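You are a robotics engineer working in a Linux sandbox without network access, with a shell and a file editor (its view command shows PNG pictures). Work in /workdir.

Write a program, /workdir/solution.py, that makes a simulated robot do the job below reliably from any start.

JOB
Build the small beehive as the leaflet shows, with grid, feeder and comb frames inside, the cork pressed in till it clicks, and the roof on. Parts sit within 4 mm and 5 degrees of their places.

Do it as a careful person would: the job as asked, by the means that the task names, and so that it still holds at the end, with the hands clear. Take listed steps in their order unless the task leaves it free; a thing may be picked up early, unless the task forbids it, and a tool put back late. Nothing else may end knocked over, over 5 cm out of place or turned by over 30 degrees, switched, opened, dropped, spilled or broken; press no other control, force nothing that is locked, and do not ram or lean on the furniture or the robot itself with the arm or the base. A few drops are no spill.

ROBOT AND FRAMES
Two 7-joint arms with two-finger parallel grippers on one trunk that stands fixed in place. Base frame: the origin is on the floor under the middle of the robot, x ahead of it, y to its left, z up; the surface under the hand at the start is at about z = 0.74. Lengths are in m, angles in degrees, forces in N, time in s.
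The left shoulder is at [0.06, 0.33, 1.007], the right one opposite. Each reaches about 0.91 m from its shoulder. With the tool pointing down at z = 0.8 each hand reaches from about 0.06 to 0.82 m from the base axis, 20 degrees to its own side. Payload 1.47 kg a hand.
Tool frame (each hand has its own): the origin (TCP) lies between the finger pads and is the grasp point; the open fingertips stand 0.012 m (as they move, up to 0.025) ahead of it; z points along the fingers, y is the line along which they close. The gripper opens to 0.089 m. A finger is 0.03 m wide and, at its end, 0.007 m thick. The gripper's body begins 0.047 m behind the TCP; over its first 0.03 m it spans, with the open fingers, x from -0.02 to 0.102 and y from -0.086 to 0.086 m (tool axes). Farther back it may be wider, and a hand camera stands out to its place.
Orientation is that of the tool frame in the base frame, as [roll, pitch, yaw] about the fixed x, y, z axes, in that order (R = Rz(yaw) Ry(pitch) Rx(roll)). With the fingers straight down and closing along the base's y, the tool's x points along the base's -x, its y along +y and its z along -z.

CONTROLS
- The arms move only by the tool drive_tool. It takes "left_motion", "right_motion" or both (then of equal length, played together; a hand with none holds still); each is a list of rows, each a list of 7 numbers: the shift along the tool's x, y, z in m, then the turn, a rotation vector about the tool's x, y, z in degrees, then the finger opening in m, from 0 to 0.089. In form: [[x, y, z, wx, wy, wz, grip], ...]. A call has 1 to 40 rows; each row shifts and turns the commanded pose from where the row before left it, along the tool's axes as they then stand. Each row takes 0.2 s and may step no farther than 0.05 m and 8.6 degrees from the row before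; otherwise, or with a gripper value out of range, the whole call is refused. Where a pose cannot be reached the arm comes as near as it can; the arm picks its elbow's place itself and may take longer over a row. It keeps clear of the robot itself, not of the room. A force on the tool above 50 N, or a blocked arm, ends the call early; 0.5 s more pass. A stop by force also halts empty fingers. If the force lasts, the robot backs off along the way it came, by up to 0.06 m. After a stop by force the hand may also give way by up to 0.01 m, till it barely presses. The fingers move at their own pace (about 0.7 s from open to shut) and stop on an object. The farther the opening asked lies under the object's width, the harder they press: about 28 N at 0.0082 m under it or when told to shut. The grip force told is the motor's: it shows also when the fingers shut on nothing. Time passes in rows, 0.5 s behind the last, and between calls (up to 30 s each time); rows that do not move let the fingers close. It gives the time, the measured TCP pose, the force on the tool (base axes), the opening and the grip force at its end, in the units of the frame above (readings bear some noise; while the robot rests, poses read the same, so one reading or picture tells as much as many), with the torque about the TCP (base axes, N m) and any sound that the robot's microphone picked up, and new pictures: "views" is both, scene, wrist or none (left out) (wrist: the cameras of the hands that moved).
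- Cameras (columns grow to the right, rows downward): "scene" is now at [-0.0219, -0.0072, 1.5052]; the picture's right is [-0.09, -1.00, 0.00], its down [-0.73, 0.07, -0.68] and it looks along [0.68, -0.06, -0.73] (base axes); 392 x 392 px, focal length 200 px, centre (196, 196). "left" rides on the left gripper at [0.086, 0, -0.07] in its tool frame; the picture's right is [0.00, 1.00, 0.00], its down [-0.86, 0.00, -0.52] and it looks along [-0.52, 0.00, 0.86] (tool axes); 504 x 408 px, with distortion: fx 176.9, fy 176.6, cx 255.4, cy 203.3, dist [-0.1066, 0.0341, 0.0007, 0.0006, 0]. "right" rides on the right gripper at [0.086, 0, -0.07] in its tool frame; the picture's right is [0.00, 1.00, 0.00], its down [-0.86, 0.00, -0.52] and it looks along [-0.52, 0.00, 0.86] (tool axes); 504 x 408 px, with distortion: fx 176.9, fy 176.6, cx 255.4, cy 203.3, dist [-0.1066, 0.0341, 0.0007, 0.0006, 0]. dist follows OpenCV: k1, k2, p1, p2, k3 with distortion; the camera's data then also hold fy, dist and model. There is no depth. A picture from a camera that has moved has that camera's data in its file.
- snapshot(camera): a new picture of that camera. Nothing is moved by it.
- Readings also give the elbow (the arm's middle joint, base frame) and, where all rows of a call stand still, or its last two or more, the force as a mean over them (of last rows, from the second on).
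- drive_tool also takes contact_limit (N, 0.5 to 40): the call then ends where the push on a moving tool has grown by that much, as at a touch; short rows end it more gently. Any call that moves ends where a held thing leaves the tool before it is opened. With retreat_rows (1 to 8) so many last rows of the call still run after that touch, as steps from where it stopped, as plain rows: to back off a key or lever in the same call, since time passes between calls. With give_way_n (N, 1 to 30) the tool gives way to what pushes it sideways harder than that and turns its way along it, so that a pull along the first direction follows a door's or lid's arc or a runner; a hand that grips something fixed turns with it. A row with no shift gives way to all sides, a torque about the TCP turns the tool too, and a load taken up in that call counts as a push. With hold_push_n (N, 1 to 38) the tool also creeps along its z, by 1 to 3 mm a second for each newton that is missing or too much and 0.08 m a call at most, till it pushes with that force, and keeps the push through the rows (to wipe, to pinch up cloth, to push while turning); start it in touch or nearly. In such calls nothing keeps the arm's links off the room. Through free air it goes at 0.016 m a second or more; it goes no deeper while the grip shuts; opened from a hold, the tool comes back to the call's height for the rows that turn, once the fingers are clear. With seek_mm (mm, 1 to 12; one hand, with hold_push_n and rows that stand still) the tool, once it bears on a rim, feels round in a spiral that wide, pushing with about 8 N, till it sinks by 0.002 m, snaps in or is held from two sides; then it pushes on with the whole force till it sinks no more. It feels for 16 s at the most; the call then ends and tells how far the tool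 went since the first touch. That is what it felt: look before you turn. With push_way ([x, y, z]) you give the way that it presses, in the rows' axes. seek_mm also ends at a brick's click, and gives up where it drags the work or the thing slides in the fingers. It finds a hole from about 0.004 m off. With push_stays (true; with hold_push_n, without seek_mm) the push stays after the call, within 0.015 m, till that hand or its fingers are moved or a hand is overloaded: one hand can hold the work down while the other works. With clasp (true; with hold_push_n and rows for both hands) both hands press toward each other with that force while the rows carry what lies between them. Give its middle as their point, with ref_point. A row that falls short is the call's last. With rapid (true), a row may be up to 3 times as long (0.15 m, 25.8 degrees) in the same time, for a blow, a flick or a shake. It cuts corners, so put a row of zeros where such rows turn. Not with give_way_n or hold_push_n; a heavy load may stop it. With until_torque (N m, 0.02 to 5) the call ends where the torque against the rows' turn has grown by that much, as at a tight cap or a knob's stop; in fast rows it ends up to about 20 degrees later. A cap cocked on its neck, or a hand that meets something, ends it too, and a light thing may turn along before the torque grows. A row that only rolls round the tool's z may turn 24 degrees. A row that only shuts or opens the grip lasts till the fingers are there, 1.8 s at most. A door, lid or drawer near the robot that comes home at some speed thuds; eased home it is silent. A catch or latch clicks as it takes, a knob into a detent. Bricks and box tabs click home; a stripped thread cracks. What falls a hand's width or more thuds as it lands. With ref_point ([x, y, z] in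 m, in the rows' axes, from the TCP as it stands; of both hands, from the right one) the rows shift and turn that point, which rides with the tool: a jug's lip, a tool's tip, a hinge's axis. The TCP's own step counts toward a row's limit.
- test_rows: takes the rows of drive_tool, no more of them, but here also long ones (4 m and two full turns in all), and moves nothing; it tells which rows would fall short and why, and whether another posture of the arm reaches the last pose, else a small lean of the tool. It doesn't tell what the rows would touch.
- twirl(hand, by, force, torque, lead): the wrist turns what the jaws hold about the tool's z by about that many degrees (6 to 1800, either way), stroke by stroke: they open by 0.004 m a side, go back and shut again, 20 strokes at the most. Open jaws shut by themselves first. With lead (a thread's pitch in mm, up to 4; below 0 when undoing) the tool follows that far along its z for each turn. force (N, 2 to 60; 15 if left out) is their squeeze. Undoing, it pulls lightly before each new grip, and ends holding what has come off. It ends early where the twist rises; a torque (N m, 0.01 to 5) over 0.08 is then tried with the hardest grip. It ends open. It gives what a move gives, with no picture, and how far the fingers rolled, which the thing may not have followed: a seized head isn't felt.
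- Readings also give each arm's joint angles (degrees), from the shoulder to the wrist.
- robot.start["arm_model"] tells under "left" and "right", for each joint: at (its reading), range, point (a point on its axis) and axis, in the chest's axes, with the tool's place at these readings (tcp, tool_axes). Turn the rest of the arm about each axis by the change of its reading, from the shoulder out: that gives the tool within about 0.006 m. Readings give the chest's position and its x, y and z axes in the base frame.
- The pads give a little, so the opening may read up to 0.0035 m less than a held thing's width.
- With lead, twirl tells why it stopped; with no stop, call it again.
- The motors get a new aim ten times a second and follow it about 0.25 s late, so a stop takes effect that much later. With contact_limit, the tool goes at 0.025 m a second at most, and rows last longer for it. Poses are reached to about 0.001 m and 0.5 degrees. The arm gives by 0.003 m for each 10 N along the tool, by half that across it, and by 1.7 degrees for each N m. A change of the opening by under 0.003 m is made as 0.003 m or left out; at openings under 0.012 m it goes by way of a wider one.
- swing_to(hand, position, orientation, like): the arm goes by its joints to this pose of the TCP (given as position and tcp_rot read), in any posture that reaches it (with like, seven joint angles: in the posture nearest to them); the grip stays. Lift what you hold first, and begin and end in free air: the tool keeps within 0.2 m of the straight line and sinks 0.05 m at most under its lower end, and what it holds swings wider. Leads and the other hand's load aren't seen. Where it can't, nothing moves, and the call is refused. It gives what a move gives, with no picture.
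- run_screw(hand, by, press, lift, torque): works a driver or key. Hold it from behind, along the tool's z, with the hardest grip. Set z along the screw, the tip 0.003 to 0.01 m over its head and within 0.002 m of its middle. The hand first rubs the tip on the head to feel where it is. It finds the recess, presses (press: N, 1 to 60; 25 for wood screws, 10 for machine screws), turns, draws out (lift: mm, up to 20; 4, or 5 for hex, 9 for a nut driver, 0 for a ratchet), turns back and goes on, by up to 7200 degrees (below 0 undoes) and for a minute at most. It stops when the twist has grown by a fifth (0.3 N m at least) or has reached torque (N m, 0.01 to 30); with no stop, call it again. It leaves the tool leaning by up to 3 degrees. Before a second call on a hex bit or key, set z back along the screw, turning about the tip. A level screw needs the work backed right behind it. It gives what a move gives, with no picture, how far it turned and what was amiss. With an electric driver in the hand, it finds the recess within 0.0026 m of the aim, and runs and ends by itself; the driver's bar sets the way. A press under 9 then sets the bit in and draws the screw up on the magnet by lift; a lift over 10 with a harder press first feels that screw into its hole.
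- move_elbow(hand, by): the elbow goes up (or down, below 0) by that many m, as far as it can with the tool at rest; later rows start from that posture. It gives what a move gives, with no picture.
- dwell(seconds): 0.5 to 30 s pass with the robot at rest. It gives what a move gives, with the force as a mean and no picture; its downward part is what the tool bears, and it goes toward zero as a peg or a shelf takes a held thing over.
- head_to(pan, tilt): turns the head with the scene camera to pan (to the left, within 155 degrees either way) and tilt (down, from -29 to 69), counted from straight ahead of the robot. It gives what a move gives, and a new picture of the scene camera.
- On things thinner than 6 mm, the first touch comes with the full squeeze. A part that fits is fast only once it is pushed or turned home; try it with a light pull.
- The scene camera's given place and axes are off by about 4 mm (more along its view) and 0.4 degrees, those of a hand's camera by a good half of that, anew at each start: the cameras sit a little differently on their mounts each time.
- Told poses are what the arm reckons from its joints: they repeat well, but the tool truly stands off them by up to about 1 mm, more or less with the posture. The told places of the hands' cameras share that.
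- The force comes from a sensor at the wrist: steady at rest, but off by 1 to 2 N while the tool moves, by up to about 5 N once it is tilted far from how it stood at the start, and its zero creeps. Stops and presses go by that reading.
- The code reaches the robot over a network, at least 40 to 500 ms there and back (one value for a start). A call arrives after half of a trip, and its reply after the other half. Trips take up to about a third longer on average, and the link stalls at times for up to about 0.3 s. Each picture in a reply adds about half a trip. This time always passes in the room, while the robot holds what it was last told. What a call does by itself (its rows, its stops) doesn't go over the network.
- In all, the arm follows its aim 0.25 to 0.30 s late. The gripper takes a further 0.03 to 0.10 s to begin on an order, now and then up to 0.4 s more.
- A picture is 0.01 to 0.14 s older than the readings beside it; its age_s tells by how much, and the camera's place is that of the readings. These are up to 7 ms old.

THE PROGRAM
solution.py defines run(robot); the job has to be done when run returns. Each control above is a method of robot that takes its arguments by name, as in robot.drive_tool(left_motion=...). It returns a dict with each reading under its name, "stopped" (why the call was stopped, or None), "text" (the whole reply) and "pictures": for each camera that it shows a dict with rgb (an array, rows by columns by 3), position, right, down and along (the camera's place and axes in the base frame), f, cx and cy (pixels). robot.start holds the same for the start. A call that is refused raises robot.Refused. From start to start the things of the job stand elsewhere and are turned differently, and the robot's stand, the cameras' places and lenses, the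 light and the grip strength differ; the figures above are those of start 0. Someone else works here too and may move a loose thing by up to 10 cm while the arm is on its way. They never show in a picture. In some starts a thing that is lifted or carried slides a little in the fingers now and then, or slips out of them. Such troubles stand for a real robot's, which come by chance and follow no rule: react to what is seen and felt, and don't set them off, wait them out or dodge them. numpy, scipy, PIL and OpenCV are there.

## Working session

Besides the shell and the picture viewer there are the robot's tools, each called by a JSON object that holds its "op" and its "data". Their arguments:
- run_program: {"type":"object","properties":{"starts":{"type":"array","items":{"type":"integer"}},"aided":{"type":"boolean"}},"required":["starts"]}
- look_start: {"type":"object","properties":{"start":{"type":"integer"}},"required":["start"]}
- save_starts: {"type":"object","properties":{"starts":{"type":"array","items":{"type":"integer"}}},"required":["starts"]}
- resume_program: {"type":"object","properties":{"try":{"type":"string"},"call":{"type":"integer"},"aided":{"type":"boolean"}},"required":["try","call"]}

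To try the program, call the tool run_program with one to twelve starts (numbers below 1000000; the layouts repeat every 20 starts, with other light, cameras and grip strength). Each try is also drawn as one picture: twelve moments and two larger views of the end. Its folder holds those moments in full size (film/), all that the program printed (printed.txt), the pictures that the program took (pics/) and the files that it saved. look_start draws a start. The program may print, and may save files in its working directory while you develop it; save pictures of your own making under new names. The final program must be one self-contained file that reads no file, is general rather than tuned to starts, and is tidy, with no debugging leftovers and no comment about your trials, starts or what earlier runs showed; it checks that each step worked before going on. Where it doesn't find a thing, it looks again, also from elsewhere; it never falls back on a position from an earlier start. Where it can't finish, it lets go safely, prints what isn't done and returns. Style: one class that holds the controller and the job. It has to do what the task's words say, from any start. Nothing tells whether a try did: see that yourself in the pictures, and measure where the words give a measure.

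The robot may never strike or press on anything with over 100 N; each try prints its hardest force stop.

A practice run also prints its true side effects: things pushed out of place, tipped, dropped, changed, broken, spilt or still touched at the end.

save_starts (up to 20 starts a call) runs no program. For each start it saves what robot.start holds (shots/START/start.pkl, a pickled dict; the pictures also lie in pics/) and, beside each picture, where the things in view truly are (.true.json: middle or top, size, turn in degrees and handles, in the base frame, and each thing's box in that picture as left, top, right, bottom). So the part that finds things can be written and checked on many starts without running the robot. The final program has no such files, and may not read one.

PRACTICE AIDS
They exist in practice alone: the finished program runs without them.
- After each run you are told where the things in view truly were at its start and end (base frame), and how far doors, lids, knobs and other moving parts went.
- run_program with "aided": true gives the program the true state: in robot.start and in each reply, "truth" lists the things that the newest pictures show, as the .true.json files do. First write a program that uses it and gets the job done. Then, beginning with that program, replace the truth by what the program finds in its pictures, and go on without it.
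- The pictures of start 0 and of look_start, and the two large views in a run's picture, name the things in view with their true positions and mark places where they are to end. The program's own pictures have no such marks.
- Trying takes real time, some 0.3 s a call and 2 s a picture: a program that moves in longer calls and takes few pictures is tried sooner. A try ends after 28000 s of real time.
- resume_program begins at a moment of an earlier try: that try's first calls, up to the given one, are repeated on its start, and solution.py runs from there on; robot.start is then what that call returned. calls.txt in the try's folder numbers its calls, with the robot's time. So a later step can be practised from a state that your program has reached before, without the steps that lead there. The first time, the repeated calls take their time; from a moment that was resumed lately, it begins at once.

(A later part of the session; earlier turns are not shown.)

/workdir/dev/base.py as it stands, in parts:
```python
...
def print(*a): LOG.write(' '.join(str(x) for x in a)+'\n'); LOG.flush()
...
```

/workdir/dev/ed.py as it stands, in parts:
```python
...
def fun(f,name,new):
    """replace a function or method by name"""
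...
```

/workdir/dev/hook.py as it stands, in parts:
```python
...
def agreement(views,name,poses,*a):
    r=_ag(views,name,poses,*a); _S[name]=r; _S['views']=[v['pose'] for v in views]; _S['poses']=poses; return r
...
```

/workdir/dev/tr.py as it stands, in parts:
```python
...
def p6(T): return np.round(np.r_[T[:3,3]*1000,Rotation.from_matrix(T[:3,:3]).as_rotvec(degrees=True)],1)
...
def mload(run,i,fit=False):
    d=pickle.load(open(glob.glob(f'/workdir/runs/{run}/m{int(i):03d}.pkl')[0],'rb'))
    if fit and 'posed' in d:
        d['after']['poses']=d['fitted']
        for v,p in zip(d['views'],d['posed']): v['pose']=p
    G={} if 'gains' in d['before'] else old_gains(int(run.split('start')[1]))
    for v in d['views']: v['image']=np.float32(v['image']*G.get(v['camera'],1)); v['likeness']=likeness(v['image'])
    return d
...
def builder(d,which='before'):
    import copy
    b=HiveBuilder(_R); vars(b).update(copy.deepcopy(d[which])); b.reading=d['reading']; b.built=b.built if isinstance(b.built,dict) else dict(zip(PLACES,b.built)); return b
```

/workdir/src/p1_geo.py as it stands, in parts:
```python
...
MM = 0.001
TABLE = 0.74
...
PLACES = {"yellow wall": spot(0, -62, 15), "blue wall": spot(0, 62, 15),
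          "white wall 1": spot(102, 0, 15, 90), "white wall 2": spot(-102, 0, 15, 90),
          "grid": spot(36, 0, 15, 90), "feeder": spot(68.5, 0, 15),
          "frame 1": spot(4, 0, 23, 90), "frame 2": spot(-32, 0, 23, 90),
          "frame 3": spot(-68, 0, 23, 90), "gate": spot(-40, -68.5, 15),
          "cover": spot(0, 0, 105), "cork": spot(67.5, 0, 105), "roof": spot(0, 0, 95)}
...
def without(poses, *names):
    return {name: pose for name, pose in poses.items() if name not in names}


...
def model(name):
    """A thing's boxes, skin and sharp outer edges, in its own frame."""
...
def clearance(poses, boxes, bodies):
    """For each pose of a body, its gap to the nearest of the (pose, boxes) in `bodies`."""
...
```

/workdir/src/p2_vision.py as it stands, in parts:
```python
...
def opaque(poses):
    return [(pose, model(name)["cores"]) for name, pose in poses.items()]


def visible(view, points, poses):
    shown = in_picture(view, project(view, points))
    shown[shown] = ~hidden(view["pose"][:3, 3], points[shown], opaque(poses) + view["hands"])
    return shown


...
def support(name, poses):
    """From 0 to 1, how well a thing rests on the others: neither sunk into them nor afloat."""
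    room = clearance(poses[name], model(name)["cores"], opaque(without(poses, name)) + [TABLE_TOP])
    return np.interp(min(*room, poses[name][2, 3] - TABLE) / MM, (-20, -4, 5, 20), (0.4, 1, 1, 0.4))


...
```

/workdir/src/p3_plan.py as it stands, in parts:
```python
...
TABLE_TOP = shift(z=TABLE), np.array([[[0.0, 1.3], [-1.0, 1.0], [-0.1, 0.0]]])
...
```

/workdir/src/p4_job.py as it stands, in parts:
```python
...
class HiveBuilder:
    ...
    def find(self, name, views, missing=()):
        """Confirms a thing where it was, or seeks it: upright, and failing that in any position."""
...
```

```bash
cd /workdir && ls runs | tail -12; ls runs/057_start561 | head -50; grep -n "" runs/057_start561/log.txt | tail -80 | cut -c1-200; cat dev/hook.py
```

```text
056_start553
056_start559
057_start561
057_start563
057_start565
057_start567
057_start568
057_start570
057_start572
057_start574
057_start577
057_start578
calls.txt
film
film.png
log.txt
m001.pkl
m002.pkl
m003.pkl
m004.pkl
m005.pkl
m006.pkl
m007.pkl
m008.pkl
m009.pkl
m010.pkl
m011.pkl
m012.pkl
m013.pkl
m014.pkl
m015.pkl
m016.pkl
m017.pkl
m018.pkl
m019.pkl
m020.pkl
m021.pkl
m022.pkl
m023.pkl
m024.pkl
m025.pkl
m026.pkl
m027.pkl
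m028.pkl
m029.pkl
m030.pkl
m031.pkl
m032.pkl
m033.pkl
m034.pkl
m035.pkl
m036.pkl
m037.pkl
m038.pkl
m039.pkl
m040.pkl
m041.pkl
m042.pkl
m043.pkl
m044.pkl
m045.pkl
m046.pkl
941:[911 2009s]    . swing r 0  [0.4197, -0.0209, 1.0] F [-0.1, 0.3, -0.5] M [-0.08, -0.05, 0.04] w 0.0889
942:[912 2012s]    . swing r 0  [0.4199, -0.0194, 0.9992] F [0.0, 0.3, -0.7] M [-0.06, -0.03, 0.04] w 0.0889
943:[914 2015s]    . drive r 10  [0.4199, -0.0205, 1.0607] F [-0.1, 0.5, -0.8] M [-0.09, -0.05, 0.02] w 0.0889
944:[915 2018s]    . swing r 0  [0.3005, -0.5193, 1.0595] F [-0.1, 0.3, -1.1] M [-0.07, -0.05, 0.04] w 0.0889
945:[915 2018s]  find m82 hive True (525.7 -105.9 809.0 -0.0 -0.0 -105.4) 0.84
946:[915 2018s]  find m82 rack True (498.6 215.8 771.5 -0.0 -0.0 -91.4) 0.84
947:[915 2018s]  find m82 leaflet True (787.1 -82.8 874.5 -24.4 23.1 -85.6) 0.91
948:[915 2018s]  find m82 roof True (647.2 -442.9 774.5 -0.0 -0.0 -178.8) 0.81
949:[915 2018s]  find m82 cork True (563.6 87.4 743.9 45.5 -47.7 -86.7) 0.82
950:[916 2035s]    . swing l 0  [0.3881, 0.376, 1.0604] F [0.3, 0.3, 0.1] M [-0.08, 0.05, 0.0] w 0.0889
951:[917 2038s]    . swing l 0  [0.4762, 0.2317, 1.0605] F [-0.1, 0.3, 0.1] M [-0.06, 0.0, -0.01] w 0.0889
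952:[918 2040s]    . swing l 0  [0.5632, 0.0877, 1.0596] F [0.3, 0.1, 0.0] M [-0.05, 0.05, 0.0] w 0.0889
953:[919 2043s]    . drive l 10  [0.5635, 0.0875, 0.854] F [0.2, 0.3, -0.1] M [-0.07, 0.02, -0.01] w 0.0889
954:[921 2046s]    . drive l 10  [0.5633, 0.0872, 1.0599] F [0.4, 0.1, -0.2] M [-0.04, 0.04, -0.01] w 0.0889
955:[922 2048s]    . swing l 0  [0.5631, 0.0879, 1.0604] F [0.4, -0.2, 0.0] M [0.0, 0.05, 0.02] w 0.0889
956:[923 2050s]    . drive l 10  [0.5637, 0.0869, 0.8827] F [0.2, 0.1, 0.3] M [-0.06, 0.03, 0.01] w 0.0889
957:[925 2053s]    . drive l 10  [0.5638, 0.0873, 1.0607] F [0.2, 0.0, 0.0] M [-0.03, 0.02, 0.01] w 0.0889
958:[926 2055s]    . swing l 0  [0.564, 0.0878, 1.0605] F [0.3, 0.1, 0.1] M [-0.05, 0.05, 0.01] w 0.0889
959:[927 2058s]    . drive l 10  [0.563, 0.0876, 0.8831] F [0.2, 0.0, 0.4] M [-0.04, 0.0, 0.01] w 0.0889
960:[929 2061s]    . drive l 10  [0.5624, 0.0876, 1.0607] F [0.2, 0.1, 0.5] M [-0.06, 0.01, 0.01] w 0.0889
961:[930 2063s]    . swing l 0  [0.5638, 0.0874, 1.0596] F [0.2, 0.1, 0.5] M [-0.05, 0.0, -0.01] w 0.0889
962:[931 2066s]    . drive l 10  [0.5635, 0.0872, 0.7941] F [0.0, 0.0, 0.5] M [-0.03, -0.02, 0.01] w 0.0889
963:[933 2068s]    . drive l 10  [0.5634, 0.0878, 1.0592] F [0.3, 0.0, 0.1] M [-0.03, 0.03, -0.01] w 0.0889
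964:[934 2070s]    . swing l 0  [0.5635, 0.0879, 1.0602] F [0.0, 0.4, 0.0] M [-0.08, 0.0, 0.0] w 0.0889
965:[935 2073s]    . drive l 10  [0.5643, 0.0882, 0.7933] F [0.0, 0.2, 0.7] M [-0.04, 0.0, -0.01] w 0.0889
966:[937 2076s]    . drive l 10  [0.5635, 0.0887, 1.0605] F [0.2, 0.1, 0.2] M [-0.02, 0.02, -0.01] w 0.0889
967:[937 2076s]  inspect m83 5 (565.3 88.1 741.3 42.0 -47.1 -79.6) axis [-0.84  0.03  0.54] 0.88
968:[937 2076s]  plan cork inf
969:[937 2076s]  plan cork inf
970:[937 2076s]  plan cork inf
971:[937 2076s]  plan cork inf
972:[937 2076s] SETBACK there is no way to fetch the cork
973:[938 2108s]    . swing l 0  [0.2994, 0.5203, 1.06] F [0.4, 0.0, 0.0] M [-0.02, 0.05, -0.01] w 0.0889
974:[941 2110s]    . swing l 0  [0.4197, 0.3997, 0.9997] F [0.4, 0.2, 0.3] M [-0.06, 0.04, -0.01] w 0.0889
975:[943 2113s]    . swing l 0  [0.6004, 0.3594, 1.0] F [0.0, 0.2, 0.3] M [-0.06, 0.0, -0.01] w 0.0889
976:[945 2115s]    . swing l 0  [0.5803, 0.0499, 0.9998] F [0.6, 0.1, 0.5] M [-0.04, 0.08, -0.02] w 0.0889
977:[947 2118s]    . swing l 0  [0.4198, 0.0199, 0.9995] F [0.5, 0.0, 0.3] M [-0.02, 0.07, -0.01] w 0.0889
978:[949 2121s]    . swing l 0  [0.4198, 0.02, 0.9995] F [0.6, 0.3, 0.3] M [-0.07, 0.08, -0.01] w 0.0889
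979:[950 2125s]    . swing l 0  [0.4196, 0.02, 0.9999] F [0.3, 0.1, 0.6] M [-0.05, 0.03, -0.02] w 0.0889
980:[952 2128s]    . drive l 10  [0.42, 0.0204, 1.0603] F [0.1, 0.1, 0.2] M [-0.05, 0.02, -0.02] w 0.0889
981:[953 2130s]    . swing l 0  [0.2999, 0.5202, 1.0598] F [0.4, -0.1, 0.3] M [-0.02, 0.05, -0.01] w 0.0889
982:[954 2133s]    . swing r 0  [0.4194, -0.4004, 1.0001] F [0.1, 0.4, -1.0] M [-0.09, -0.02, 0.04] w 0.0889
983:[956 2135s]    . swing r 0  [0.5998, -0.3601, 1.0001] F [-0.1, 0.6, -0.9] M [-0.11, -0.04, 0.05] w 0.0889
984:[958 2137s]    . swing r 0  [0.58, -0.0496, 1.0004] F [0.3, 0.4, -1.1] M [-0.09, 0.01, 0.04] w 0.0889
985:[960 2140s]    . swing r 0  [0.4198, -0.02, 1.0001] F [0.0, 0.2, -0.8] M [-0.06, -0.05, 0.04] w 0.0889
986:[962 2144s]    . swing r 0  [0.4198, -0.0202, 1.0004] F [0.3, 0.4, -0.8] M [-0.09, 0.0, 0.04] w 0.0889
987:[963 2147s]    . swing r 0  [0.4196, -0.0196, 1.0005] F [0.0, 0.3, -0.9] M [-0.07, -0.04, 0.04] w 0.0889
988:[965 2150s]    . drive r 10  [0.4193, -0.0203, 1.0604] F [-0.1, 0.3, -1.1] M [-0.07, -0.04, 0.03] w 0.0889
989:[966 2153s]    . swing r 0  [0.3011, -0.5194, 1.0606] F [0.1, 0.4, -0.8] M [-0.09, -0.03, 0.04] w 0.0889
990:[966 2153s]  find m84 hive True (525.8 -105.9 809.0 -0.0 -0.0 -105.4) 0.84
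991:[966 2153s]  find m84 rack True (498.6 215.8 771.5 -0.0 -0.0 -91.4) 0.84
992:[966 2153s]  find m84 leaflet True (787.2 -82.9 874.5 -24.4 23.2 -85.5) 0.91
993:[966 2153s]  find m84 roof True (647.3 -443.0 774.5 -0.0 -0.0 -178.7) 0.80
994:[966 2153s]  find m84 cork True (562.8 86.2 741.3 42.2 -46.9 -79.1) 0.93
995:[967 2170s]    . swing l 0  [0.3884, 0.3751, 1.0596] F [0.3, 0.3, 0.1] M [-0.06, 0.05, -0.02] w 0.0889
996:[968 2173s]    . swing l 0  [0.4757, 0.2307, 1.0602] F [0.2, 0.2, 0.5] M [-0.06, 0.04, -0.03] w 0.0889
997:[969 2176s]    . swing l 0  [0.5623, 0.0866, 1.0603] F [0.4, 0.2, 0.5] M [-0.06, 0.07, -0.03] w 0.0889
998:[970 2178s]    . drive l 10  [0.5625, 0.086, 0.851] F [0.3, 0.2, 0.4] M [-0.05, 0.05, -0.03] w 0.0889
999:[972 2181s]    . drive l 10  [0.5633, 0.0858, 1.0602] F [-0.1, 0.2, 0.1] M [-0.05, -0.01, -0.04] w 0.0889
1000:[973 2183s]    . swing l 0  [0.5625, 0.0861, 1.0602] F [0.4, -0.2, 0.2] M [0.0, 0.05, 0.0] w 0.0889
1001:[974 2186s]    . drive l 10  [0.563, 0.087, 0.8811] F [0.6, 0.3, 0.4] M [-0.08, 0.08, 0.01] w 0.0889
1002:[976 2188s]    . drive l 10  [0.5627, 0.0874, 1.06] F [0.4, 0.1, -0.1] M [-0.03, 0.05, 0.0] w 0.0889
1003:[977 2191s]    . swing l 0  [0.5626, 0.0864, 1.0597] F [0.3, 0.1, 0.2] M [-0.04, 0.03, 0.0] w 0.0889
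1004:[978 2193s]    . drive l 10  [0.5623, 0.0863, 0.8812] F [0.3, -0.1, 0.2] M [-0.02, 0.04, -0.01] w 0.0889
1005:[980 2197s]    . drive l 10  [0.563, 0.0867, 1.06] F [0.5, 0.0, 0.3] M [-0.04, 0.07, 0.0] w 0.0889
1006:[981 2199s]    . swing l 0  [0.5631, 0.0859, 1.0595] F [0.3, -0.2, 0.5] M [0.01, 0.03, -0.03] w 0.0889
1007:[982 2202s]    . drive l 10  [0.5618, 0.0853, 0.7917] F [0.3, 0.3, 0.8] M [-0.05, 0.03, -0.01] w 0.0889
1008:[984 2204s]    . drive l 10  [0.5616, 0.0856, 1.0602] F [0.0, 0.0, 0.7] M [-0.01, 0.0, -0.02] w 0.0889
1009:[985 2207s]    . swing l 0  [0.5632, 0.0862, 1.0597] F [0.3, 0.1, 0.4] M [-0.03, 0.05, -0.04] w 0.0889
1010:[986 2210s]    . drive l 10  [0.5628, 0.0859, 0.822] F [0.3, 0.2, 0.4] M [-0.04, 0.05, -0.03] w 0.0889
1011:[988 2213s]    . drive l 10  [0.5625, 0.0871, 1.0593] F [0.0, 0.2, 0.1] M [-0.04, 0.0, -0.02] w 0.0889
1012:[988 2213s]  inspect m85 5 (564.6 87.1 740.2 44.5 -46.9 -87.3) axis [-0.84  0.07  0.53] 0.92
1013:[988 2213s]  plan cork inf
1014:[988 2213s]  plan cork inf
1015:[988 2213s]  plan cork inf
1016:[988 2213s]  plan cork inf
1017:[988 2213s] SETBACK there is no way to fetch the cork
1018:[988 2213s] SETBACK the cork could not be built in
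1019:[989 2245s]    . swing l 0  [0.2993, 0.5201, 1.0599] F [0.0, -0.1, 0.3] M [-0.01, 0.02, -0.02] w 0.0889
1020:[989 2245s] END ['yellow wall', 'blue wall', 'white wall 1', 'white wall 2', 'grid', 'feeder', 'frame 2', 'frame 3', 'frame 1', 'gate', 'cover'] cpu 785 stack (0.21, 196, [-0.073, -0.4041, 1.263]


# ===== dev logging =====
import pickle, time, traceback, os
np.set_printoptions(suppress=True,linewidth=200)
_LOG=open('log.txt','w'); _N=[0]; _T=[0.0]; _B=[None]; _M=[0]
def log(*a): _LOG.write(f'[{_N[0]} {_T[0]:.0f}s] '+' '.join(str(x) for x in a)+'\n'); _LOG.flush()
def p6(T): return '('+' '.join(f'{v:.1f}' for v in np.r_[T[:3,3]*1000,Rotation.from_matrix(T[:3,:3]).as_rotvec(degrees=True)])+')'
def _wrap(name,after=None,before=None):
    if not hasattr(HiveBuilder,name): return
    f=getattr(HiveBuilder,name)
    def g(self,*a,**k):
        _B[0]=self
        c=before(self,*a,**k) if before else None
        r=f(self,*a,**k)
        if after: after(self,r,c,*a,**k)
        return r
    setattr(HiveBuilder,name,g)
class _Robot:
    def __init__(s,r): s._r=r; s.start=r.start; s.Refused=r.Refused
    def __getattr__(s,n):
        def f(**k):
            _N[0]+=1
            try: r=getattr(s._r,n)(**k)
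            except s.Refused as e: log('REFUSED',n,e); raise
            _T[0]=r.get('time_s',_T[0]); _X['last']=n
            if 'right_elbow' in r and _B[0] is not None and _B[0].table is not None:
                tb=_B[0].table.min(0); _X['stack']=min(_X.get('stack',(9,)),(round(float(length(np.maximum(np.array(r['right_elbow'])-[tb[0]-.435,tb[1]+.235,1.125],0))),3),_N[0],r['right_elbow']))
            if n=='test_rows': log('   test',r['text'][:200].replace('\n',' / ')); return r
            h=k.get('hand') or ('left' if 'left_motion' in k else 'right' if 'right_motion' in k else None)
            odd=[l for l in r['text'].split('\n') if l and not l.startswith(('left_','right_','chest','head pan','time_s','stops so far','left joints allow','right joints allow'))]
            if h: log('   .',n[:5],h[0],len(k.get(h+'_motion',[])),{a:b for a,b in k.items() if np.isscalar(b) and a!='hand'} or '',r[h+'_position'],'F',r[h+'_force'],'M',r[h+'_moment'],'w',r[h+'_grip_width'])
            if r['stopped'] or (odd and n not in('snapshot','head_to')): log('   . !' if len(odd)==1 and 'as much as was asked' in odd[0] else '  !',' / '.join(odd).replace('; the commanded pose now lies on the row\'s line, as far along as the tool got','')[:500],[x for x in r if x not in s.start and not x.startswith(('left','right','stop'))])
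            if n=='snapshot': _X.setdefault('truth',[]).append(r.get('truth') or [])
            return r
        return f
_X={}
def _pack(views): return [{**{k:v for k,v in w.items() if k not in('likeness','image')},'image':np.clip(w['image']+.5,0,255).astype(np.uint8)} for w in views]
def _state(s): return {k:__import__('copy').deepcopy(v) for k,v in vars(s).items() if k not in('robot','reading')}
_ag=agreement; _S={}
def agreement(views,name,poses,*a):
    r=_ag(views,name,poses,*a); _S[name]=r; _S['views']=[v['pose'] for v in views]; _S['poses']=poses; return r
def _m_after(s,r,c,names,views,*a,**k):
    names=list(names)[::-1]
    if len(views)>3: return
    _M[0]+=1
    pickle.dump({'views':_pack(views),'posed':_S['views'],'fitted':_S['poses'],'before':c,'after':_state(s),'names':names,'reading':{k:v for k,v in s.reading.items() if k!='pictures'},'args':(a,k)},open(f'm{_M[0]:03d}.pkl','wb'))
    log(f' m{_M[0]}',''.join(v['camera'][0] for v in views),*[f'| {n} {_S.get(n) or 0:.2f} {p6(inverse(c["poses"][n])@_S["poses"][n])}' for n in names],'' if r else 'FAIL')
_wrap('measure',_m_after,lambda s,*a,**k:_state(s))
def _f_after(s,r,c,name,views,*a,**k):
    if _X.get('fv') is not views:
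        _X['fv']=views; _M[0]+=1; pickle.dump({'views':_pack(views),'before':c,'after':_state(s),'names':[name],'args':(a,k),'reading':{k:v for k,v in s.reading.items() if k!='pictures'}},open(f'm{_M[0]:03d}.pkl','wb'))
    log(f' find m{_M[0]}',name,r,p6(s.poses[name]@shift(*model(name)['middle'])) if r else '',f'{_ag(views,name,s.poses) or 0:.2f}' if r else '')
_wrap('find',_f_after,lambda s,*a,**k:_state(s))
_wrap('calibrate',lambda s,r,c,v:log(' mounts',*[p6(m) for m in s.mounts.values()]))
_wrap('lower',lambda s,r,c,h,n,seat,*a,**k:log(' lower',n,'from',c,'to',p6(inverse(seat)@s.poses[n]),'F',s.reading[h+'_force']),lambda s,h,n,seat,*a,**k:p6(inverse(seat)@s.poses[n]))
_TN={'hive floor':'hive','yellow hive wall':'yellow wall','blue hive wall':'blue wall','white hive wall':'white wall','red queen grid':'grid','comb frame':'frame','green entrance gate':'gate','bee feeder':'feeder','inner cover':'cover','hive roof':'roof','cork':'cork'}
def _truth(s,n,place):
    th=sum(_X.get('truth',[])[-2:],[]); H=[t for t in th if t['name']=='hive floor']; P=[t for t in th if _TN.get(t['name'])==kind(n)]
    if not H or not P: return '-'
    h=s.poses['hive'].copy(); h[:3,3]=np.array(H[0]['centre'])-h[:3,:3]@model('hive')['middle']; h[2,3]=TABLE
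    t=min(P,key=lambda t:length(np.array(t['centre'])-middle(n,s.poses[n])))
    return f"{((apply(inverse(h@place),np.array(t['centre']))-model(n)['middle'])*1000).round(1)} yaw {(t['yaw']-H[0]['yaw']+45)%90-45:.0f} tilt {t.get('tilt')}"
_wrap('in_place',lambda s,r,c,n,place,slack=1:log('INPLACE' if 1<slack<2 else ' seated' if _X.get('last')=='snapshot' else ' felt',n,r,p6(inverse(s.poses['hive']@place)@s.poses[n]),'truth',_truth(s,n,place)))
_wrap('take',lambda s,r,c,n,g:log(' took',n,'w',s.width(g.hand),'force',s.reading[g.hand+'_grasp_force']))
def _step(s,step,*a):
    if len(s.built)>LAST: raise Setback('enough')
    log('STEP',step,'cpu',round(time.process_time())); pickle.dump(_state(s),open(f'state{_N[0]}.pkl','wb'))
_wrap('install',None,_step)
_wrap('review',lambda s,r,c,step:log('REVIEW',step,'left',s.steps_left()))
_pm=plan_move
def plan_move(name,poses,place,*a,**k):
    p=_pm(name,poses,place,*a,**k)
    log(' plan',name,f'{p.cost:.1f}',*[f'{g.hand} w{g.width*1000:.0f} lean{g.lean} {p6(g.pose)}' for g in p.grips]); return p
_cp=cork_pose
def cork_pose(views,poses):
    p=_cp(views,poses); _M[0]+=1; st={**_state(_B[0]),'poses':{**poses,'cork':p}}
    pickle.dump({'views':_pack(views),'before':_state(_B[0]),'after':st},open(f'm{_M[0]:03d}.pkl','wb')); log(f' inspect m{_M[0]}',len(views),p6(p@shift(z=.012)),'axis',p[:3,2].round(2),f"{_ag(views,'cork',st['poses']):.2f}"); return p
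_lr=low_route
def low_route(hand,*a):
    w=_lr(hand,*a); log(' route',None if w is None else len(w)); return w
_wrap('swing',None,lambda s,h,g:distance(s.tool(h),g)<0.004 and angle_between(s.tool(h),g)<3 and log(' drift',(posture(h,g)['joints']-s.reading[h+'_joint angles']).round()))
def _la(s,*a): pickle.dump(_state(s),open(f'state{_N[0]}.pkl','wb'))
_wrap('look_again',None,_la)
_si=Setback.__init__
def _sinit(self,*a): _si(self,*a); log('SETBACK',*a)
Setback.__init__=_sinit
RESUME=None; LOOK=True; LAST=99
def run(robot):
    b=HiveBuilder(_Robot(robot))
    if RESUME:
        vars(b).update(pickle.loads(RESUME)); b.built=b.built if isinstance(b.built,dict) else dict(zip(PLACES,b.built)); HiveBuilder.survey=lambda s:(s.look_again(list(PLACES)[len(s.built)]),len(s.built)==11 and s.inspect_cork()) if LOOK else None
    try: b.run()
    except Exception: log(traceback.format_exc()); print(traceback.format_exc()[-600:])
    log('END',list(b.built.values()),'cpu',round(time.process_time()),'stack',_X.get('stack'))
```

```bash
cd /workdir/dev && cat mv.py; cat base.py | head -30; grep -n "find.*cork\|inspect\|SETBACK" ../runs/057_start561/log.txt | cut -c1-160 | head -50
```

```text
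"""mv.py run i j ... : overlays of logged measurements -> view/a.png"""
from tr import *
import os
ims=[]; f=int(os.environ.get('F',2)); raw=os.environ.get('RAW')
for i in sys.argv[2:]:
    d=mload(sys.argv[1],i,True); P=d['after']['poses']
    for v in d['views'][-int(os.environ.get('N',2)):]:
        if raw: im=v['image'].astype(np.uint8); im=im if v['camera']=='scene' else im[::-1,::-1]; ims.append(cv2.resize(im,(504,408))); continue
        im=overlay(v,P,f,[n for n in d['names'] if n in P])
        n=d['names'][0]; u=project(v,middle(n,P[n])[None])[0] if n in P else np.array([250,200])
        if v['camera']!='scene': u=np.array([504,408])-u
        w,h=700,560; x=int(np.clip(u[0]*f-w/2,0,im.shape[1]-w)); y=int(np.clip(u[1]*f-h/2,0,im.shape[0]-h)); ims.append(im[y:y+h,x:x+w])
vis.save('a',vis.grid(ims,min(len(ims),3 if raw else 2)))
import numpy as np, pickle, cv2
from scipy.spatial.transform import Rotation as Rot
CAM_P=np.array([0.086,0,-0.07])
CAM_R=np.array([[0,1,0],[-0.8563,0,-0.5165],[-0.5165,0,0.8563]]).T
def unit(v): v=np.asarray(v,float); return v/np.linalg.norm(v)
def down(yaw):
    return Rot.from_euler('z',yaw,degrees=True).as_matrix()@np.diag([-1.,1,-1])
def cam_pose(eye,target,right):
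    a=unit(np.array(target)-np.array(eye)); r=np.array(right,float); r=unit(r-a*(r@a)); d=np.cross(a,r)
    R=np.column_stack([r,d,a])@CAM_R.T
    return np.array(eye)-R@CAM_P,R
LOG=open('log.txt','w')
def print(*a): LOG.write(' '.join(str(x) for x in a)+'\n'); LOG.flush()
class Dev:
    def __init__(s,robot):
        s.r=robot; s.last=robot.start; s.n=0
        s.cmd={h:s.pose(h) for h in('left','right')}
        s.grip={h:min(0.089,s.last[h+'_grip_width']) for h in('left','right')}
        s.pics=[]
    def pose(s,h):
        return np.array(s.last[h+'_position']),Rot.from_euler('xyz',s.last[h+'_tcp_rot'],degrees=True).as_matrix()
    def rows(s,h,p,R,g=None,step=0.04,ang=8):
        p0,R0=s.cmd[h]
        rv=Rot.from_matrix(R0.T@R).as_rotvec()
        n=max(1,int(np.ceil(max(np.linalg.norm(p-p0)/step,np.degrees(np.linalg.norm(rv))/ang))))
        if g is not None: s.grip[h]=g
        out=[]
        for i in range(n):
            Ri=R0@Rot.from_rotvec(rv*i/n).as_matrix()
            out.append([float(x) for x in [*(Ri.T@(p-p0)/n),*np.degrees(rv/n),s.grip[h]]])
29:[33 64s]  find m1 cork True (306.4 -226.0 752.0 0.0 0.0 -42.6) 0.83
415:[337 649s] SETBACK the gate has left the fingers
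440:[369 705s]  find m49 cork True (305.9 -225.6 752.0 0.0 0.0 -42.5) 0.83
548:[467 916s] SETBACK the cover has left the fingers
573:[500 972s]  find m61 cork True (305.8 -225.6 752.0 0.0 0.0 -42.5) 0.78
654:[577 1136s] SETBACK the cork was dropped on purpose
679:[609 1194s]  find m70 cork True (564.0 88.6 752.0 -0.0 -0.0 -165.3) 0.60
697:[631 1267s]  inspect m71 5 (565.6 86.4 750.1 46.4 -49.8 -88.7) axis [-0.87  0.1   0.49] 0.60
702:[631 1267s] SETBACK there is no way to fetch the cork
724:[660 1348s]  find m72 cork True (565.1 89.5 749.9 45.9 -50.3 -89.7) 0.78
742:[682 1402s]  inspect m73 5 (562.6 88.1 749.4 68.6 70.4 70.4) axis [1.   0.03 0.  ] 0.62
747:[682 1402s] SETBACK there is no way to fetch the cork
769:[711 1482s]  find m74 cork True (564.6 90.9 749.4 69.9 68.8 68.5) 0.85
787:[733 1538s]  inspect m75 5 (559.8 91.4 746.9 58.3 56.2 78.9) axis [0.96 0.01 0.29] 0.67
792:[733 1538s] SETBACK there is no way to fetch the cork
814:[762 1616s]  find m76 cork True (562.4 87.7 747.1 58.7 54.7 77.4) 0.88
832:[784 1669s]  inspect m77 5 (562.3 87.5 745.6 66.4 -73.5 -73.5) axis [-0.99  0.1   0.  ] 0.54
837:[784 1669s] SETBACK there is no way to fetch the cork
859:[813 1747s]  find m78 cork True (569.0 85.9 745.6 67.3 -71.3 -72.0) 0.92
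877:[835 1805s]  inspect m79 5 (569.5 85.4 745.7 180.0 0.0 0.0) axis [ 0. -0. -1.] 0.65
882:[835 1805s] SETBACK there is no way to fetch the cork
904:[864 1881s]  find m80 cork True (568.3 85.9 745.7 179.9 -0.0 -0.1) 0.74
922:[886 1939s]  inspect m81 5 (567.6 86.9 744.1 44.9 -47.9 -87.6) axis [-0.85  0.08  0.52] 0.71
927:[886 1939s] SETBACK there is no way to fetch the cork
949:[915 2018s]  find m82 cork True (563.6 87.4 743.9 45.5 -47.7 -86.7) 0.82
967:[937 2076s]  inspect m83 5 (565.3 88.1 741.3 42.0 -47.1 -79.6) axis [-0.84  0.03  0.54] 0.88
972:[937 2076s] SETBACK there is no way to fetch the cork
994:[966 2153s]  find m84 cork True (562.8 86.2 741.3 42.2 -46.9 -79.1) 0.93
1012:[988 2213s]  inspect m85 5 (564.6 87.1 740.2 44.5 -46.9 -87.3) axis [-0.84  0.07  0.53] 0.92
1017:[988 2213s] SETBACK there is no way to fetch the cork
1018:[988 2213s] SETBACK the cork could not be built in
```

```bash
cd /workdir/dev && export OMP_NUM_THREADS=1 OPENBLAS_NUM_THREADS=1 PYTHONPATH=.:$PYTHONPATH; cat tr.py | head -40; N=4 python3 mv.py 057_start561 71 && ls -la ../view/a.png
```

```text
"""dev helpers: load the sources, truth poses"""
import sys,glob,json,pickle,time
sys.path.insert(0,'/workdir/dev')
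import vis
for f in sorted(glob.glob('/workdir/src/p*.py')): exec(compile(open(f).read(),f,'exec'))
NAMES={'hive floor':'hive','yellow hive wall':'yellow wall','blue hive wall':'blue wall','white hive wall':'white wall','red queen grid':'grid','comb frame':'frame','green entrance gate':'gate','bee feeder':'feeder','inner cover':'cover','hive roof':'roof','cork':'cork','panel board':'rack','leaflet':'leaflet'}
def truth_poses(things):
    out={};seen=set();cnt={}
    for t in things:
        k=(t['name'],tuple(t['centre']))
        if k in seen or t['name'] not in NAMES: continue
        seen.add(k); n=NAMES[t['name']]
        if n in('white wall','frame'): cnt[n]=cnt.get(n,0)+1; n+=f' {cnt[n]}'
        R=turn('z',t['yaw'])
        if n=='leaflet': R=R@shift(0,-0.018,0)@turn('x',-30)
        if n=='gate':
            if t['tilt'] in(90,83): continue
            R=R@turn('x',t['tilt'])
        out[n]=shift(*t['centre'])@R@shift(*-model(n)['middle'])
    return out
def shot(s):
    d=pickle.load(open(f'/workdir/shots/{s}/start.pkl','rb'))
    th=sum([json.load(open(f'/workdir/shots/{s}/pics/000_{c}.true.json'))['things'] for c in('scene','right','left')],[])
    tools={}
    for h in HANDS:
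        T=shift(*d[h+'_position']); T[:3,:3]=Rotation.from_euler('xyz',d[h+'_tcp_rot'],degrees=True).as_matrix(); tools[h]=T
    V=[make_view(c,p,[(tools[h],hand_boxes(0.089)[:-2] if h==c else hand_boxes(0.089)) for h in HANDS]) for c,p in d['pictures'].items()]
    return V,truth_poses(th)
def overlay(v,poses,f=2,names=None,crop=None):
    im=vis.up(np.clip(v['image'],0,255).astype(np.uint8),f); pts=[]
    for n in names or poses:
        e=model(n)['edges'][visible_edges(v,n,poses)]; u=project(v,apply(poses[n],e[:,0])); pts+=list(u)
        for a in u:
            x,y=np.round((a+0.5)*f-0.5).astype(int); im[y:y+1+(f>2),x:x+1+(f>2)]=(255,0,255)
    if crop:
        c=((np.min(pts,0)+np.max(pts,0))/2*f).astype(int) if pts else np.array([250*f,200*f]); w,h=crop; x=np.clip(c[0]-w//2,0,im.shape[1]-w); y=np.clip(c[1]-h//2,0,im.shape[0]-h); im=im[y:y+h,x:x+w]
    return im if v['camera']=='scene' else im[::-1,::-1]
def p6(T): return np.round(np.r_[T[:3,3]*1000,Rotation.from_matrix(T[:3,:3]).as_rotvec(degrees=True)],1)
np.set_printoptions(suppress=True,linewidth=170)
def pic_view(p):Traceback (most recent call last):
  File "/workdir/dev/mv.py", line 9, in <module>
    im=overlay(v,P,f,[n for n in d['names'] if n in P])
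                                 ~^^^^^^^^^
KeyError: 'names'
```

```bash
cd /workdir/dev && export OMP_NUM_THREADS=1 OPENBLAS_NUM_THREADS=1 PYTHONPATH=.:$PYTHONPATH; sed -i "s/d=mload(sys.argv\[1\],i,True); P=/d=mload(sys.argv[1],i,True); d.setdefault('names',['cork']); P=/" mv.py; sed -n 40,70p tr.py; N=4 python3 mv.py 057_start561 71
```

```text
def pic_view(p):
    c=p['cam']; W=p.get('widths',{h:0.089 for h in HANDS})
    return make_view(c,p,[(p['tools'][h],hand_boxes(W[h])[:-2] if h==c else hand_boxes(W[h])) for h in HANDS])
def survey(run,n=9):
    P=vis.load(run)[:n]
    return [pic_view(p) for p in P],truth_poses(sum([p['truth'] or [] for p in P],[]))
@functools.lru_cache(None)
def old_gains(s): return {v['camera']:white_balance(v) for v in shot(s)[0]}
def mload(run,i,fit=False):
    d=pickle.load(open(glob.glob(f'/workdir/runs/{run}/m{int(i):03d}.pkl')[0],'rb'))
    if fit and 'posed' in d:
        d['after']['poses']=d['fitted']
        for v,p in zip(d['views'],d['posed']): v['pose']=p
    G={} if 'gains' in d['before'] else old_gains(int(run.split('start')[1]))
    for v in d['views']: v['image']=np.float32(v['image']*G.get(v['camera'],1)); v['likeness']=likeness(v['image'])
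    return d
class _R: start={}; Refused=Exception
def builder(d,which='before'):
    import copy
    b=HiveBuilder(_R); vars(b).update(copy.deepcopy(d[which])); b.reading=d['reading']; b.built=b.built if isinstance(b.built,dict) else dict(zip(PLACES,b.built)); return b
```

View /workdir/view/a.png

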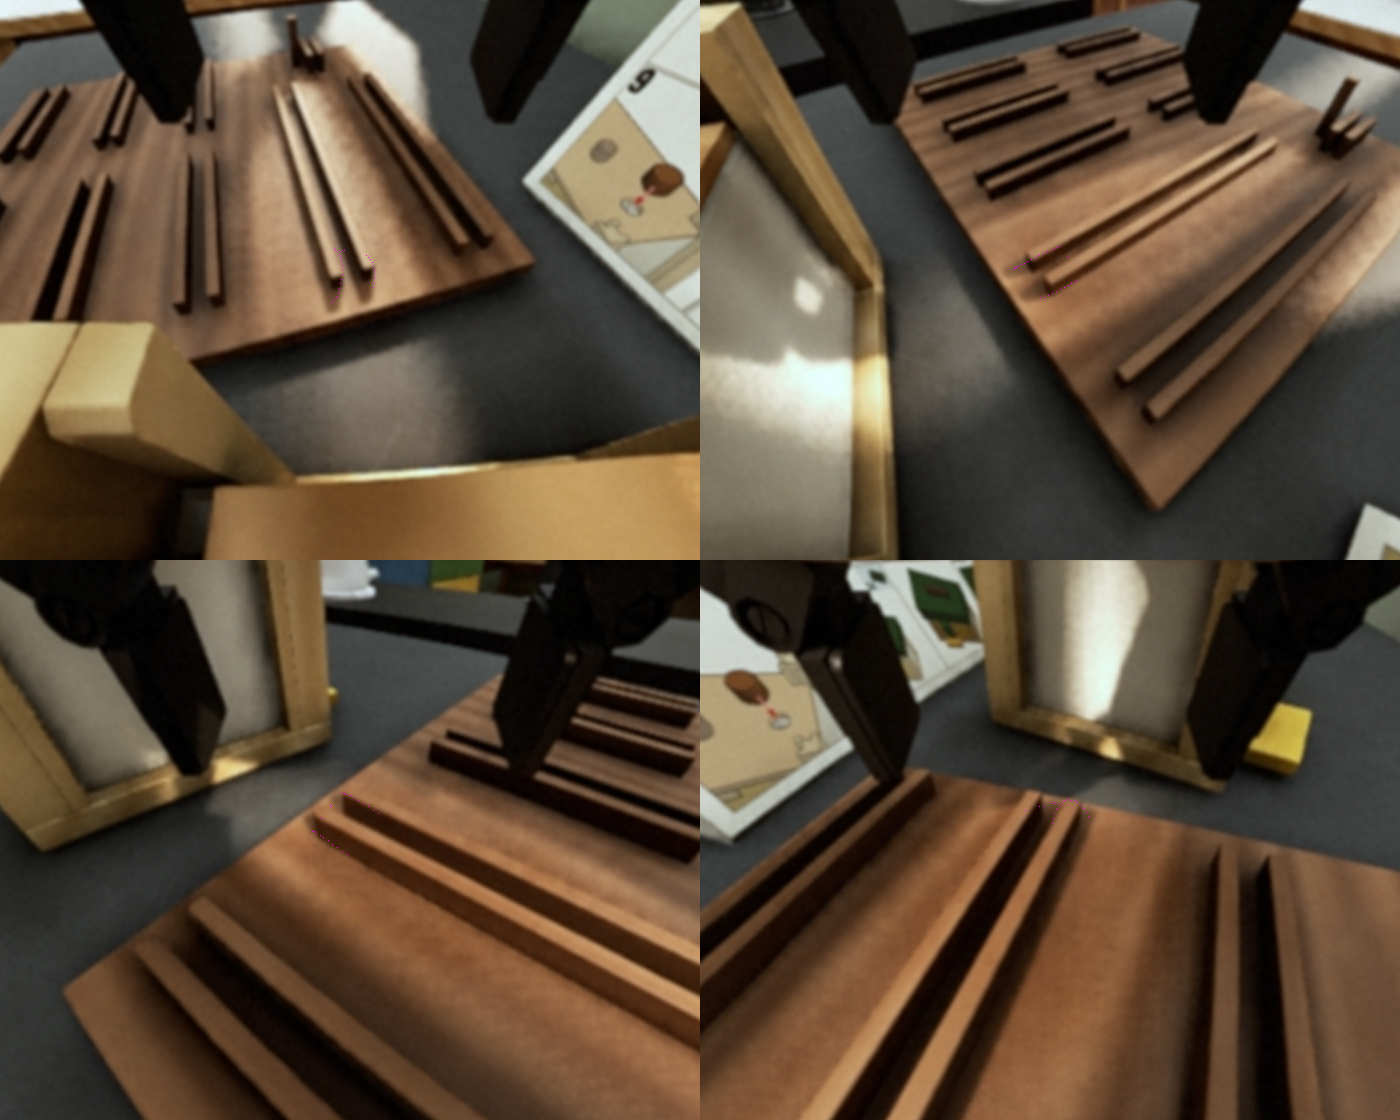

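```bash
cd /workdir/dev && export OMP_NUM_THREADS=1 OPENBLAS_NUM_THREADS=1 PYTHONPATH=.:$PYTHONPATH; cat > w1.py <<'E'
from tr import *
for i in (70,72,74,76,78,82):
    d=mload('057_start561',i); P=d['after']['poses']
    print(i,list(P)[-3:], 'cork' in P and p6(P['cork']))
    P=d['before']['poses']
    room=clearance(P['cork'], model('cork')["cores"], opaque(without(P,'cork')) + [TABLE_TOP])
    print('  before',p6(P['cork']),room, support('cork',P), agreement(d['views'],'cork',P))
print(model('cork')['cores'],model('cork')['size'],model('rack')['cores'][:2])
for n in PLACES: print(n,model(n)['size'])
E
python3 w1.py; sed -n 640,680p ../runs/057_start561/log.txt | cut -c1-170; grep -n "^def clearance" -A22 ../src/p1_geo.py;  grep -n "^def gap" -A22 ../src/p1_geo.py
```

```text
70 ['feeder', 'cork', 'gate'] [ 607.5 -575.6  780.9   20.7  -33.6    4.8]
  before [ 607.5 -575.6  780.9   20.7  -33.6    4.8] [0.03548976] 0.4 0.004415011037527594
72 ['feeder', 'cork', 'gate'] [576.   85.3 744.2  46.4 -49.8 -88.7]
  before [576.   85.3 744.2  46.4 -49.8 -88.7] [-0.01647953] 0.5320177060441607 0.6877828054298643
74 ['feeder', 'cork', 'gate'] [550.6  87.8 749.4  68.6  70.4  70.4]
  before [550.6  87.8 749.4  68.6  70.4  70.4] [-0.01508482] 0.5843190712346971 0.7032520325203252
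76 ['feeder', 'cork', 'gate'] [548.3  91.3 743.5  58.3  56.2  78.9]
  before [548.3  91.3 743.5  58.3  56.2  78.9] [-0.01935239] 0.4242854328529 0.5781990521327014
78 ['feeder', 'cork', 'gate'] [574.3  86.3 745.6  66.4 -73.5 -73.5]
  before [574.3  86.3 745.6  66.4 -73.5 -73.5] [-0.01510538] 0.583548133585015 0.7582417582417582
82 ['feeder', 'cork', 'gate'] [577.8  85.9 737.8  44.9 -47.9 -87.6]
  before [577.8  85.9 737.8  44.9 -47.9 -87.6] [-0.01868342] 0.4493718172967208 0.6517857142857143
[[[-0.00952  0.00952]
  [-0.00952  0.00952]
  [ 0.006    0.024  ]]

 [[-0.0063   0.0063 ]
  [-0.0063   0.0063 ]
  [ 0.       0.006  ]]] [0.0272 0.0272 0.024 ] [[[-0.1495  0.1495]
  [-0.1645  0.1645]
  [ 0.      0.015 ]]

 [[-0.114  -0.106 ]
  [ 0.086   0.094 ]
  [ 0.015   0.063 ]]]
yellow wall [0.1896 0.02   0.09  ]
blue wall [0.1896 0.013  0.09  ]
white wall 1 [0.11  0.008 0.089]
white wall 2 [0.11  0.008 0.089]
grid [0.114 0.006 0.089]
feeder [0.05264 0.09384 0.0838 ]
frame 1 [0.132 0.016 0.082]
frame 2 [0.132 0.016 0.082]
frame 3 [0.132 0.016 0.082]
gate [0.044  0.0235 0.066 ]
cover [0.212  0.132  0.0241]
cork [0.0272 0.0272 0.024 ]
roof [0.2492 0.1694 0.069 ]
[565 1114s]    . drive r 1  [0.3152, -0.2257, 0.8994] F [0.1, 0.5, 0.2] M [-0.11, -0.02, 0.02] w 0.0385
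[566 1116s]    . drive r 8  [0.3154, -0.2269, 0.8284] F [0.1, 0.0, -0.1] M [-0.04, 0.0, 0.01] w 0.0385
[567 1116s]  m69 r | cork 0.67 (0.3 -0.1 0.0 0.0 0.0 0.0) 
[568 1118s]    . drive r 3 {'contact_limit': 6} [0.3092, -0.2267, 0.7806] F [0.4, 0.1, 0.1] M [-0.05, 0.04, 0.01] w 0.0385
[569 1119s]    . drive r 1  [0.3093, -0.2267, 0.7808] F [0.4, 0.3, 0.3] M [-0.05, 0.04, 0.02] w 0.0288
[569 1119s]  took cork w 0.0288 force 28.3
[570 1121s]    . drive r 1 {'contact_limit': 15} [0.3092, -0.2269, 0.7952] F [-0.1, 0.3, 0.1] M [-0.07, -0.03, 0.02] w 0.0288
[571 1123s]    . drive r 10  [0.3093, -0.2258, 0.9501] F [0.1, 0.4, -0.3] M [-0.09, -0.01, 0.01] w 0.0288
[572 1126s]    . drive r 10  [0.3091, -0.2262, 1.0596] F [0.0, 0.2, -0.2] M [-0.07, -0.01, 0.02] w 0.0288
[573 1128s]    . swing r 0  [0.4483, -0.4073, 1.0599] F [-0.2, 0.0, -0.1] M [-0.02, -0.05, 0.0] w 0.0284
[574 1131s]    . swing r 0  [0.5867, -0.5873, 1.0597] F [-0.3, -0.2, -0.2] M [-0.01, -0.06, 0.02] w 0.0284
[575 1133s]    . drive r 10  [0.588, -0.5878, 0.8133] F [-0.1, -0.6, -0.2] M [0.05, -0.03, 0.05] w 0.0284
[575 1133s] FORCED DROP cork (607.5 -575.6 780.9 20.7 -33.6 4.8)
[576 1134s]    . drive r 1  [0.5879, -0.5878, 0.8133] F [-0.3, -0.5, -0.2] M [0.05, -0.06, 0.05] w 0.0405
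[577 1136s] SETBACK the cork was dropped on purpose
[578 1138s]    . drive r 10  [0.5863, -0.5878, 1.06] F [-0.2, -0.3, -0.5] M [0.02, -0.07, 0.03] w 0.0405
[579 1140s]    . drive r 1  [0.5863, -0.5878, 1.0601] F [-0.3, -0.4, -0.2] M [0.03, -0.07, 0.04] w 0.0889
[580 1142s]    . swing r 0  [0.3004, -0.5195, 1.0597] F [-0.2, 0.3, 0.1] M [-0.08, -0.05, 0.01] w 0.0889
[583 1145s]    . swing l 0  [0.4192, 0.4006, 0.9997] F [0.3, 0.9, 0.2] M [-0.14, 0.05, -0.01] w 0.0889
[585 1148s]    . swing l 0  [0.5997, 0.3605, 1.0001] F [0.3, 0.4, 0.2] M [-0.07, 0.04, -0.01] w 0.0889
[587 1150s]    . swing l 0  [0.5796, 0.0501, 0.9998] F [0.4, 0.4, 0.0] M [-0.08, 0.06, -0.01] w 0.0889
[589 1154s]    . swing l 0  [0.4203, 0.0196, 1.0002] F [0.2, 0.6, -0.1] M [-0.09, 0.02, -0.02] w 0.0889
[591 1157s]    . swing l 0  [0.4208, 0.0198, 1.0005] F [0.3, 0.9, 0.1] M [-0.13, 0.02, -0.01] w 0.0889
[592 1161s]    . swing l 0  [0.4204, 0.0197, 1.0006] F [0.5, 0.6, 0.1] M [-0.1, 0.05, -0.01] w 0.0889
[594 1163s]    . drive l 10  [0.4203, 0.0201, 1.0595] F [0.6, 0.6, -0.2] M [-0.08, 0.08, -0.01] w 0.0889
[595 1166s]    . swing l 0  [0.2996, 0.5206, 1.0601] F [0.7, 0.5, 0.1] M [-0.08, 0.09, 0.0] w 0.0889
[596 1170s]    . swing r 0  [0.3598, -0.4597, 1.0298] F [0.1, 0.1, -0.1] M [-0.04, 0.0, -0.01] w 0.0889
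[597 1173s]    . swing r 0  [0.4201, -0.3997, 0.9999] F [0.0, 0.2, 0.0] M [-0.07, -0.03, 0.02] w 0.0889
[599 1175s]    . swing r 0  [0.6003, -0.3599, 1.0004] F [0.2, 0.5, 0.1] M [-0.09, -0.01, 0.0] w 0.0889
[601 1178s]    . swing r 0  [0.5798, -0.0508, 1.0008] F [0.0, 0.0, 0.1] M [-0.03, -0.04, 0.0] w 0.0889
[603 1181s]    . swing r 0  [0.4202, -0.0203, 1.0002] F [0.1, -0.1, 0.3] M [-0.01, -0.01, 0.0] w 0.0889
[605 1185s]    . swing r 0  [0.4205, -0.0206, 1.0001] F [-0.1, 0.2, 0.0] M [-0.06, -0.03, 0.01] w 0.0889
[606 1188s]    . swing r 0  [0.4201, -0.0208, 1.0003] F [0.0, 0.2, 0.1] M [-0.05, -0.01, 0.01] w 0.0889
[608 1192s]    . drive r 10  [0.4196, -0.0199, 1.0598] F [0.2, 0.1, -0.1] M [-0.03, 0.0, 0.02] w 0.0889
[609 1194s]    . swing r 0  [0.2999, -0.5202, 1.0597] F [0.2, 0.5, 0.2] M [-0.11, 0.01, 0.01] w 0.0889
[609 1194s]  find m70 hive True (525.7 -105.8 809.0 -0.0 -0.0 -105.4) 0.84
[609 1194s]  find m70 rack True (498.7 215.9 771.5 -0.0 -0.0 -91.4) 0.84
[609 1194s]  find m70 leaflet True (787.2 -82.7 874.3 -24.4 23.2 -85.5) 0.92
[609 1194s]  find m70 roof True (647.3 -443.0 774.5 -0.0 -0.0 -178.8) 0.81
[609 1194s]  find m70 cork True (564.0 88.6 752.0 -0.0 -0.0 -165.3) 0.60
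[610 1227s]    . swing l 0  [0.3881, 0.3762, 1.0605] F [0.2, 0.5, 0.2] M [-0.07, 0.01, -0.01] w 0.0889
299:def clearance(poses, boxes, bodies):
300-    """For each pose of a body, its gap to the nearest of the (pose, boxes) in `bodies`."""
301-    poses = np.reshape(poses, (-1, 4, 4))
302-    least = np.ones(len(poses))
303-    for pose, others in bodies:
304-        gaps = gap(poses, bounds(boxes), pose, bounds(others))
305-        near = gaps < 0.06
306-        gaps[near] = gap(poses[near], boxes, pose, others)
307-        least = np.minimum(least, gaps)
308-    return least
309-
310-
311-def hidden(eye, points, bodies):
312-    """Which of the points have one of the bodies between them and the eye."""
313-    blocked = np.zeros(len(points), bool)
314-    for pose, boxes in bodies:
315-        origin = apply(inverse(pose), eye)
316-        rays = (points - eye) @ pose[:3, :3] + 1e-12
317-        hits = np.flatnonzero(~blocked)
318-        for limits in (bounds(boxes), boxes):
319-            cuts = (limits - origin[:, None]) / rays[hits, None, :, None]
320-            enter = np.minimum(cuts[..., 0], cuts[..., 1]).max(2)
321-            leave = np.maximum(cuts[..., 0], cuts[..., 1]).min(2)
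275:def gap(poses, boxes, other_pose, other_boxes):
276-    """For each pose of a body, how far it stays from another one (separating axes)."""
277-    poses = inverse(other_pose) @ np.reshape(poses, (-1, 4, 4))
278-    gaps = []
279-    for chunk in np.array_split(poses, len(poses) // 200 + 1):
280-        own = chunk[:, :3, :3].transpose(0, 2, 1)
281-        fixed = np.broadcast_to(np.eye(3), own.shape)
282-        crossed = np.cross(own[:, :, None], fixed[:, None]).reshape(-1, 9, 3) + 1e-9
283-        axes = np.concatenate([own, fixed, unit(crossed)], axis=1)
284-        local = axes @ chunk[:, :3, :3]
285-        first = local @ boxes.mean(2).T + axes @ chunk[:, :3, 3:]
286-        second = axes @ other_boxes.mean(2).T
287-        first_half = np.abs(local) @ np.ptp(boxes, axis=2).T / 2
288-        second_half = np.abs(axes) @ np.ptp(other_boxes, axis=2).T / 2
289-        apart = (np.abs(first[..., None] - second[:, :, None])
290-                 - first_half[..., None] - second_half[:, :, None])
291-        gaps.append(apart.max(1).min((1, 2)))
292-    return np.concatenate(gaps)
293-
294-
295-def bounds(boxes):
296-    return np.stack([boxes[..., 0].min(0), boxes[..., 1].max(0)], axis=1)[None]
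297-
```

```bash
cd /workdir/dev && export OMP_NUM_THREADS=1 OPENBLAS_NUM_THREADS=1 PYTHONPATH=.:$PYTHONPATH; cp -r ../src src_bak18; cat ed.py; python3 - <<'E'
from ed import *
fun(2,'support','''def support(name, poses):
    """From 0 to 1, how well a thing rests on the others: neither sunk into them nor afloat."""
    room = clearance(poses[name], model(name)["cores"], opaque(without(poses, name)) + [TABLE_TOP])
    sunk = min(20, model(name)["size"].max() / 3 / MM)
    return np.interp(min(*room, poses[name][2, 3] - TABLE) / MM, (-sunk, -4, 5, 20),
                     (0.4, 1, 1, 0.4))
''')
E
cat > w2.py <<'E'
from tr import *
for i in (70,72,74):
    d=mload('057_start561',i); b=builder(d)
    if i>70: del b.poses['cork']
    t=time.time(); r=b.find('cork',d['views']); print(i,r,'cork' in b.poses and p6(b.poses['cork']),time.time()-t)
    for v in d['views']:
        print(v['camera'],visible(v,np.array([[.619,-.556,.755]]),without(b.poses,'cork')),end=' ')
    print()
E
python3 w2.py
```

```text
"""tiny edit helper: sub(file, old, new)"""
import re
def path(f): 
    import glob
    return glob.glob(f'/workdir/src/p{f}*.py')[0] if isinstance(f,int) else f
def sub(f,old,new):
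    p=path(f); s=open(p).read()
    assert s.count(old)==1,(s.count(old),old)
    open(p,'w').write(s.replace(old,new))
def fun(f,name,new):
    """replace a function or method by name"""
    p=path(f); L=open(p).read().split('\n')
    i=[k for k,l in enumerate(L) if re.match(rf'\s{{0,4}}def {name}\(',l)]; assert len(i)==1,(name,i); i=i[0]
    ind=len(L[i])-len(L[i].lstrip()); j=i+1
    while j<len(L) and (not L[j].strip() or len(L[j])-len(L[j].lstrip())>ind): j+=1
    if new:
        while not L[j-1].strip(): j-=1
    open(p,'w').write('\n'.join(L[:i]+(new.strip('\n').split('\n') if new else [])+L[j:]))
70 True [ 620.7 -559.6  766.7 -146.9  -36.1   14. ] 26.428287029266357
scene [ True] left [False] left [False] left [False] left [False] left [False] right [ True] right [ True] right [False] right [False] right [False] 
72 False False 21.163066387176514
scene [ True] left [False] left [False] left [False] left [False] left [False] right [ True] right [ True] right [False] right [False] right [False] 
74 False False 21.071606159210205
scene [ True] left [False] left [False] left [False] left [False] left [False] right [ True] right [ True] right [False] right [False] right [False] 
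```

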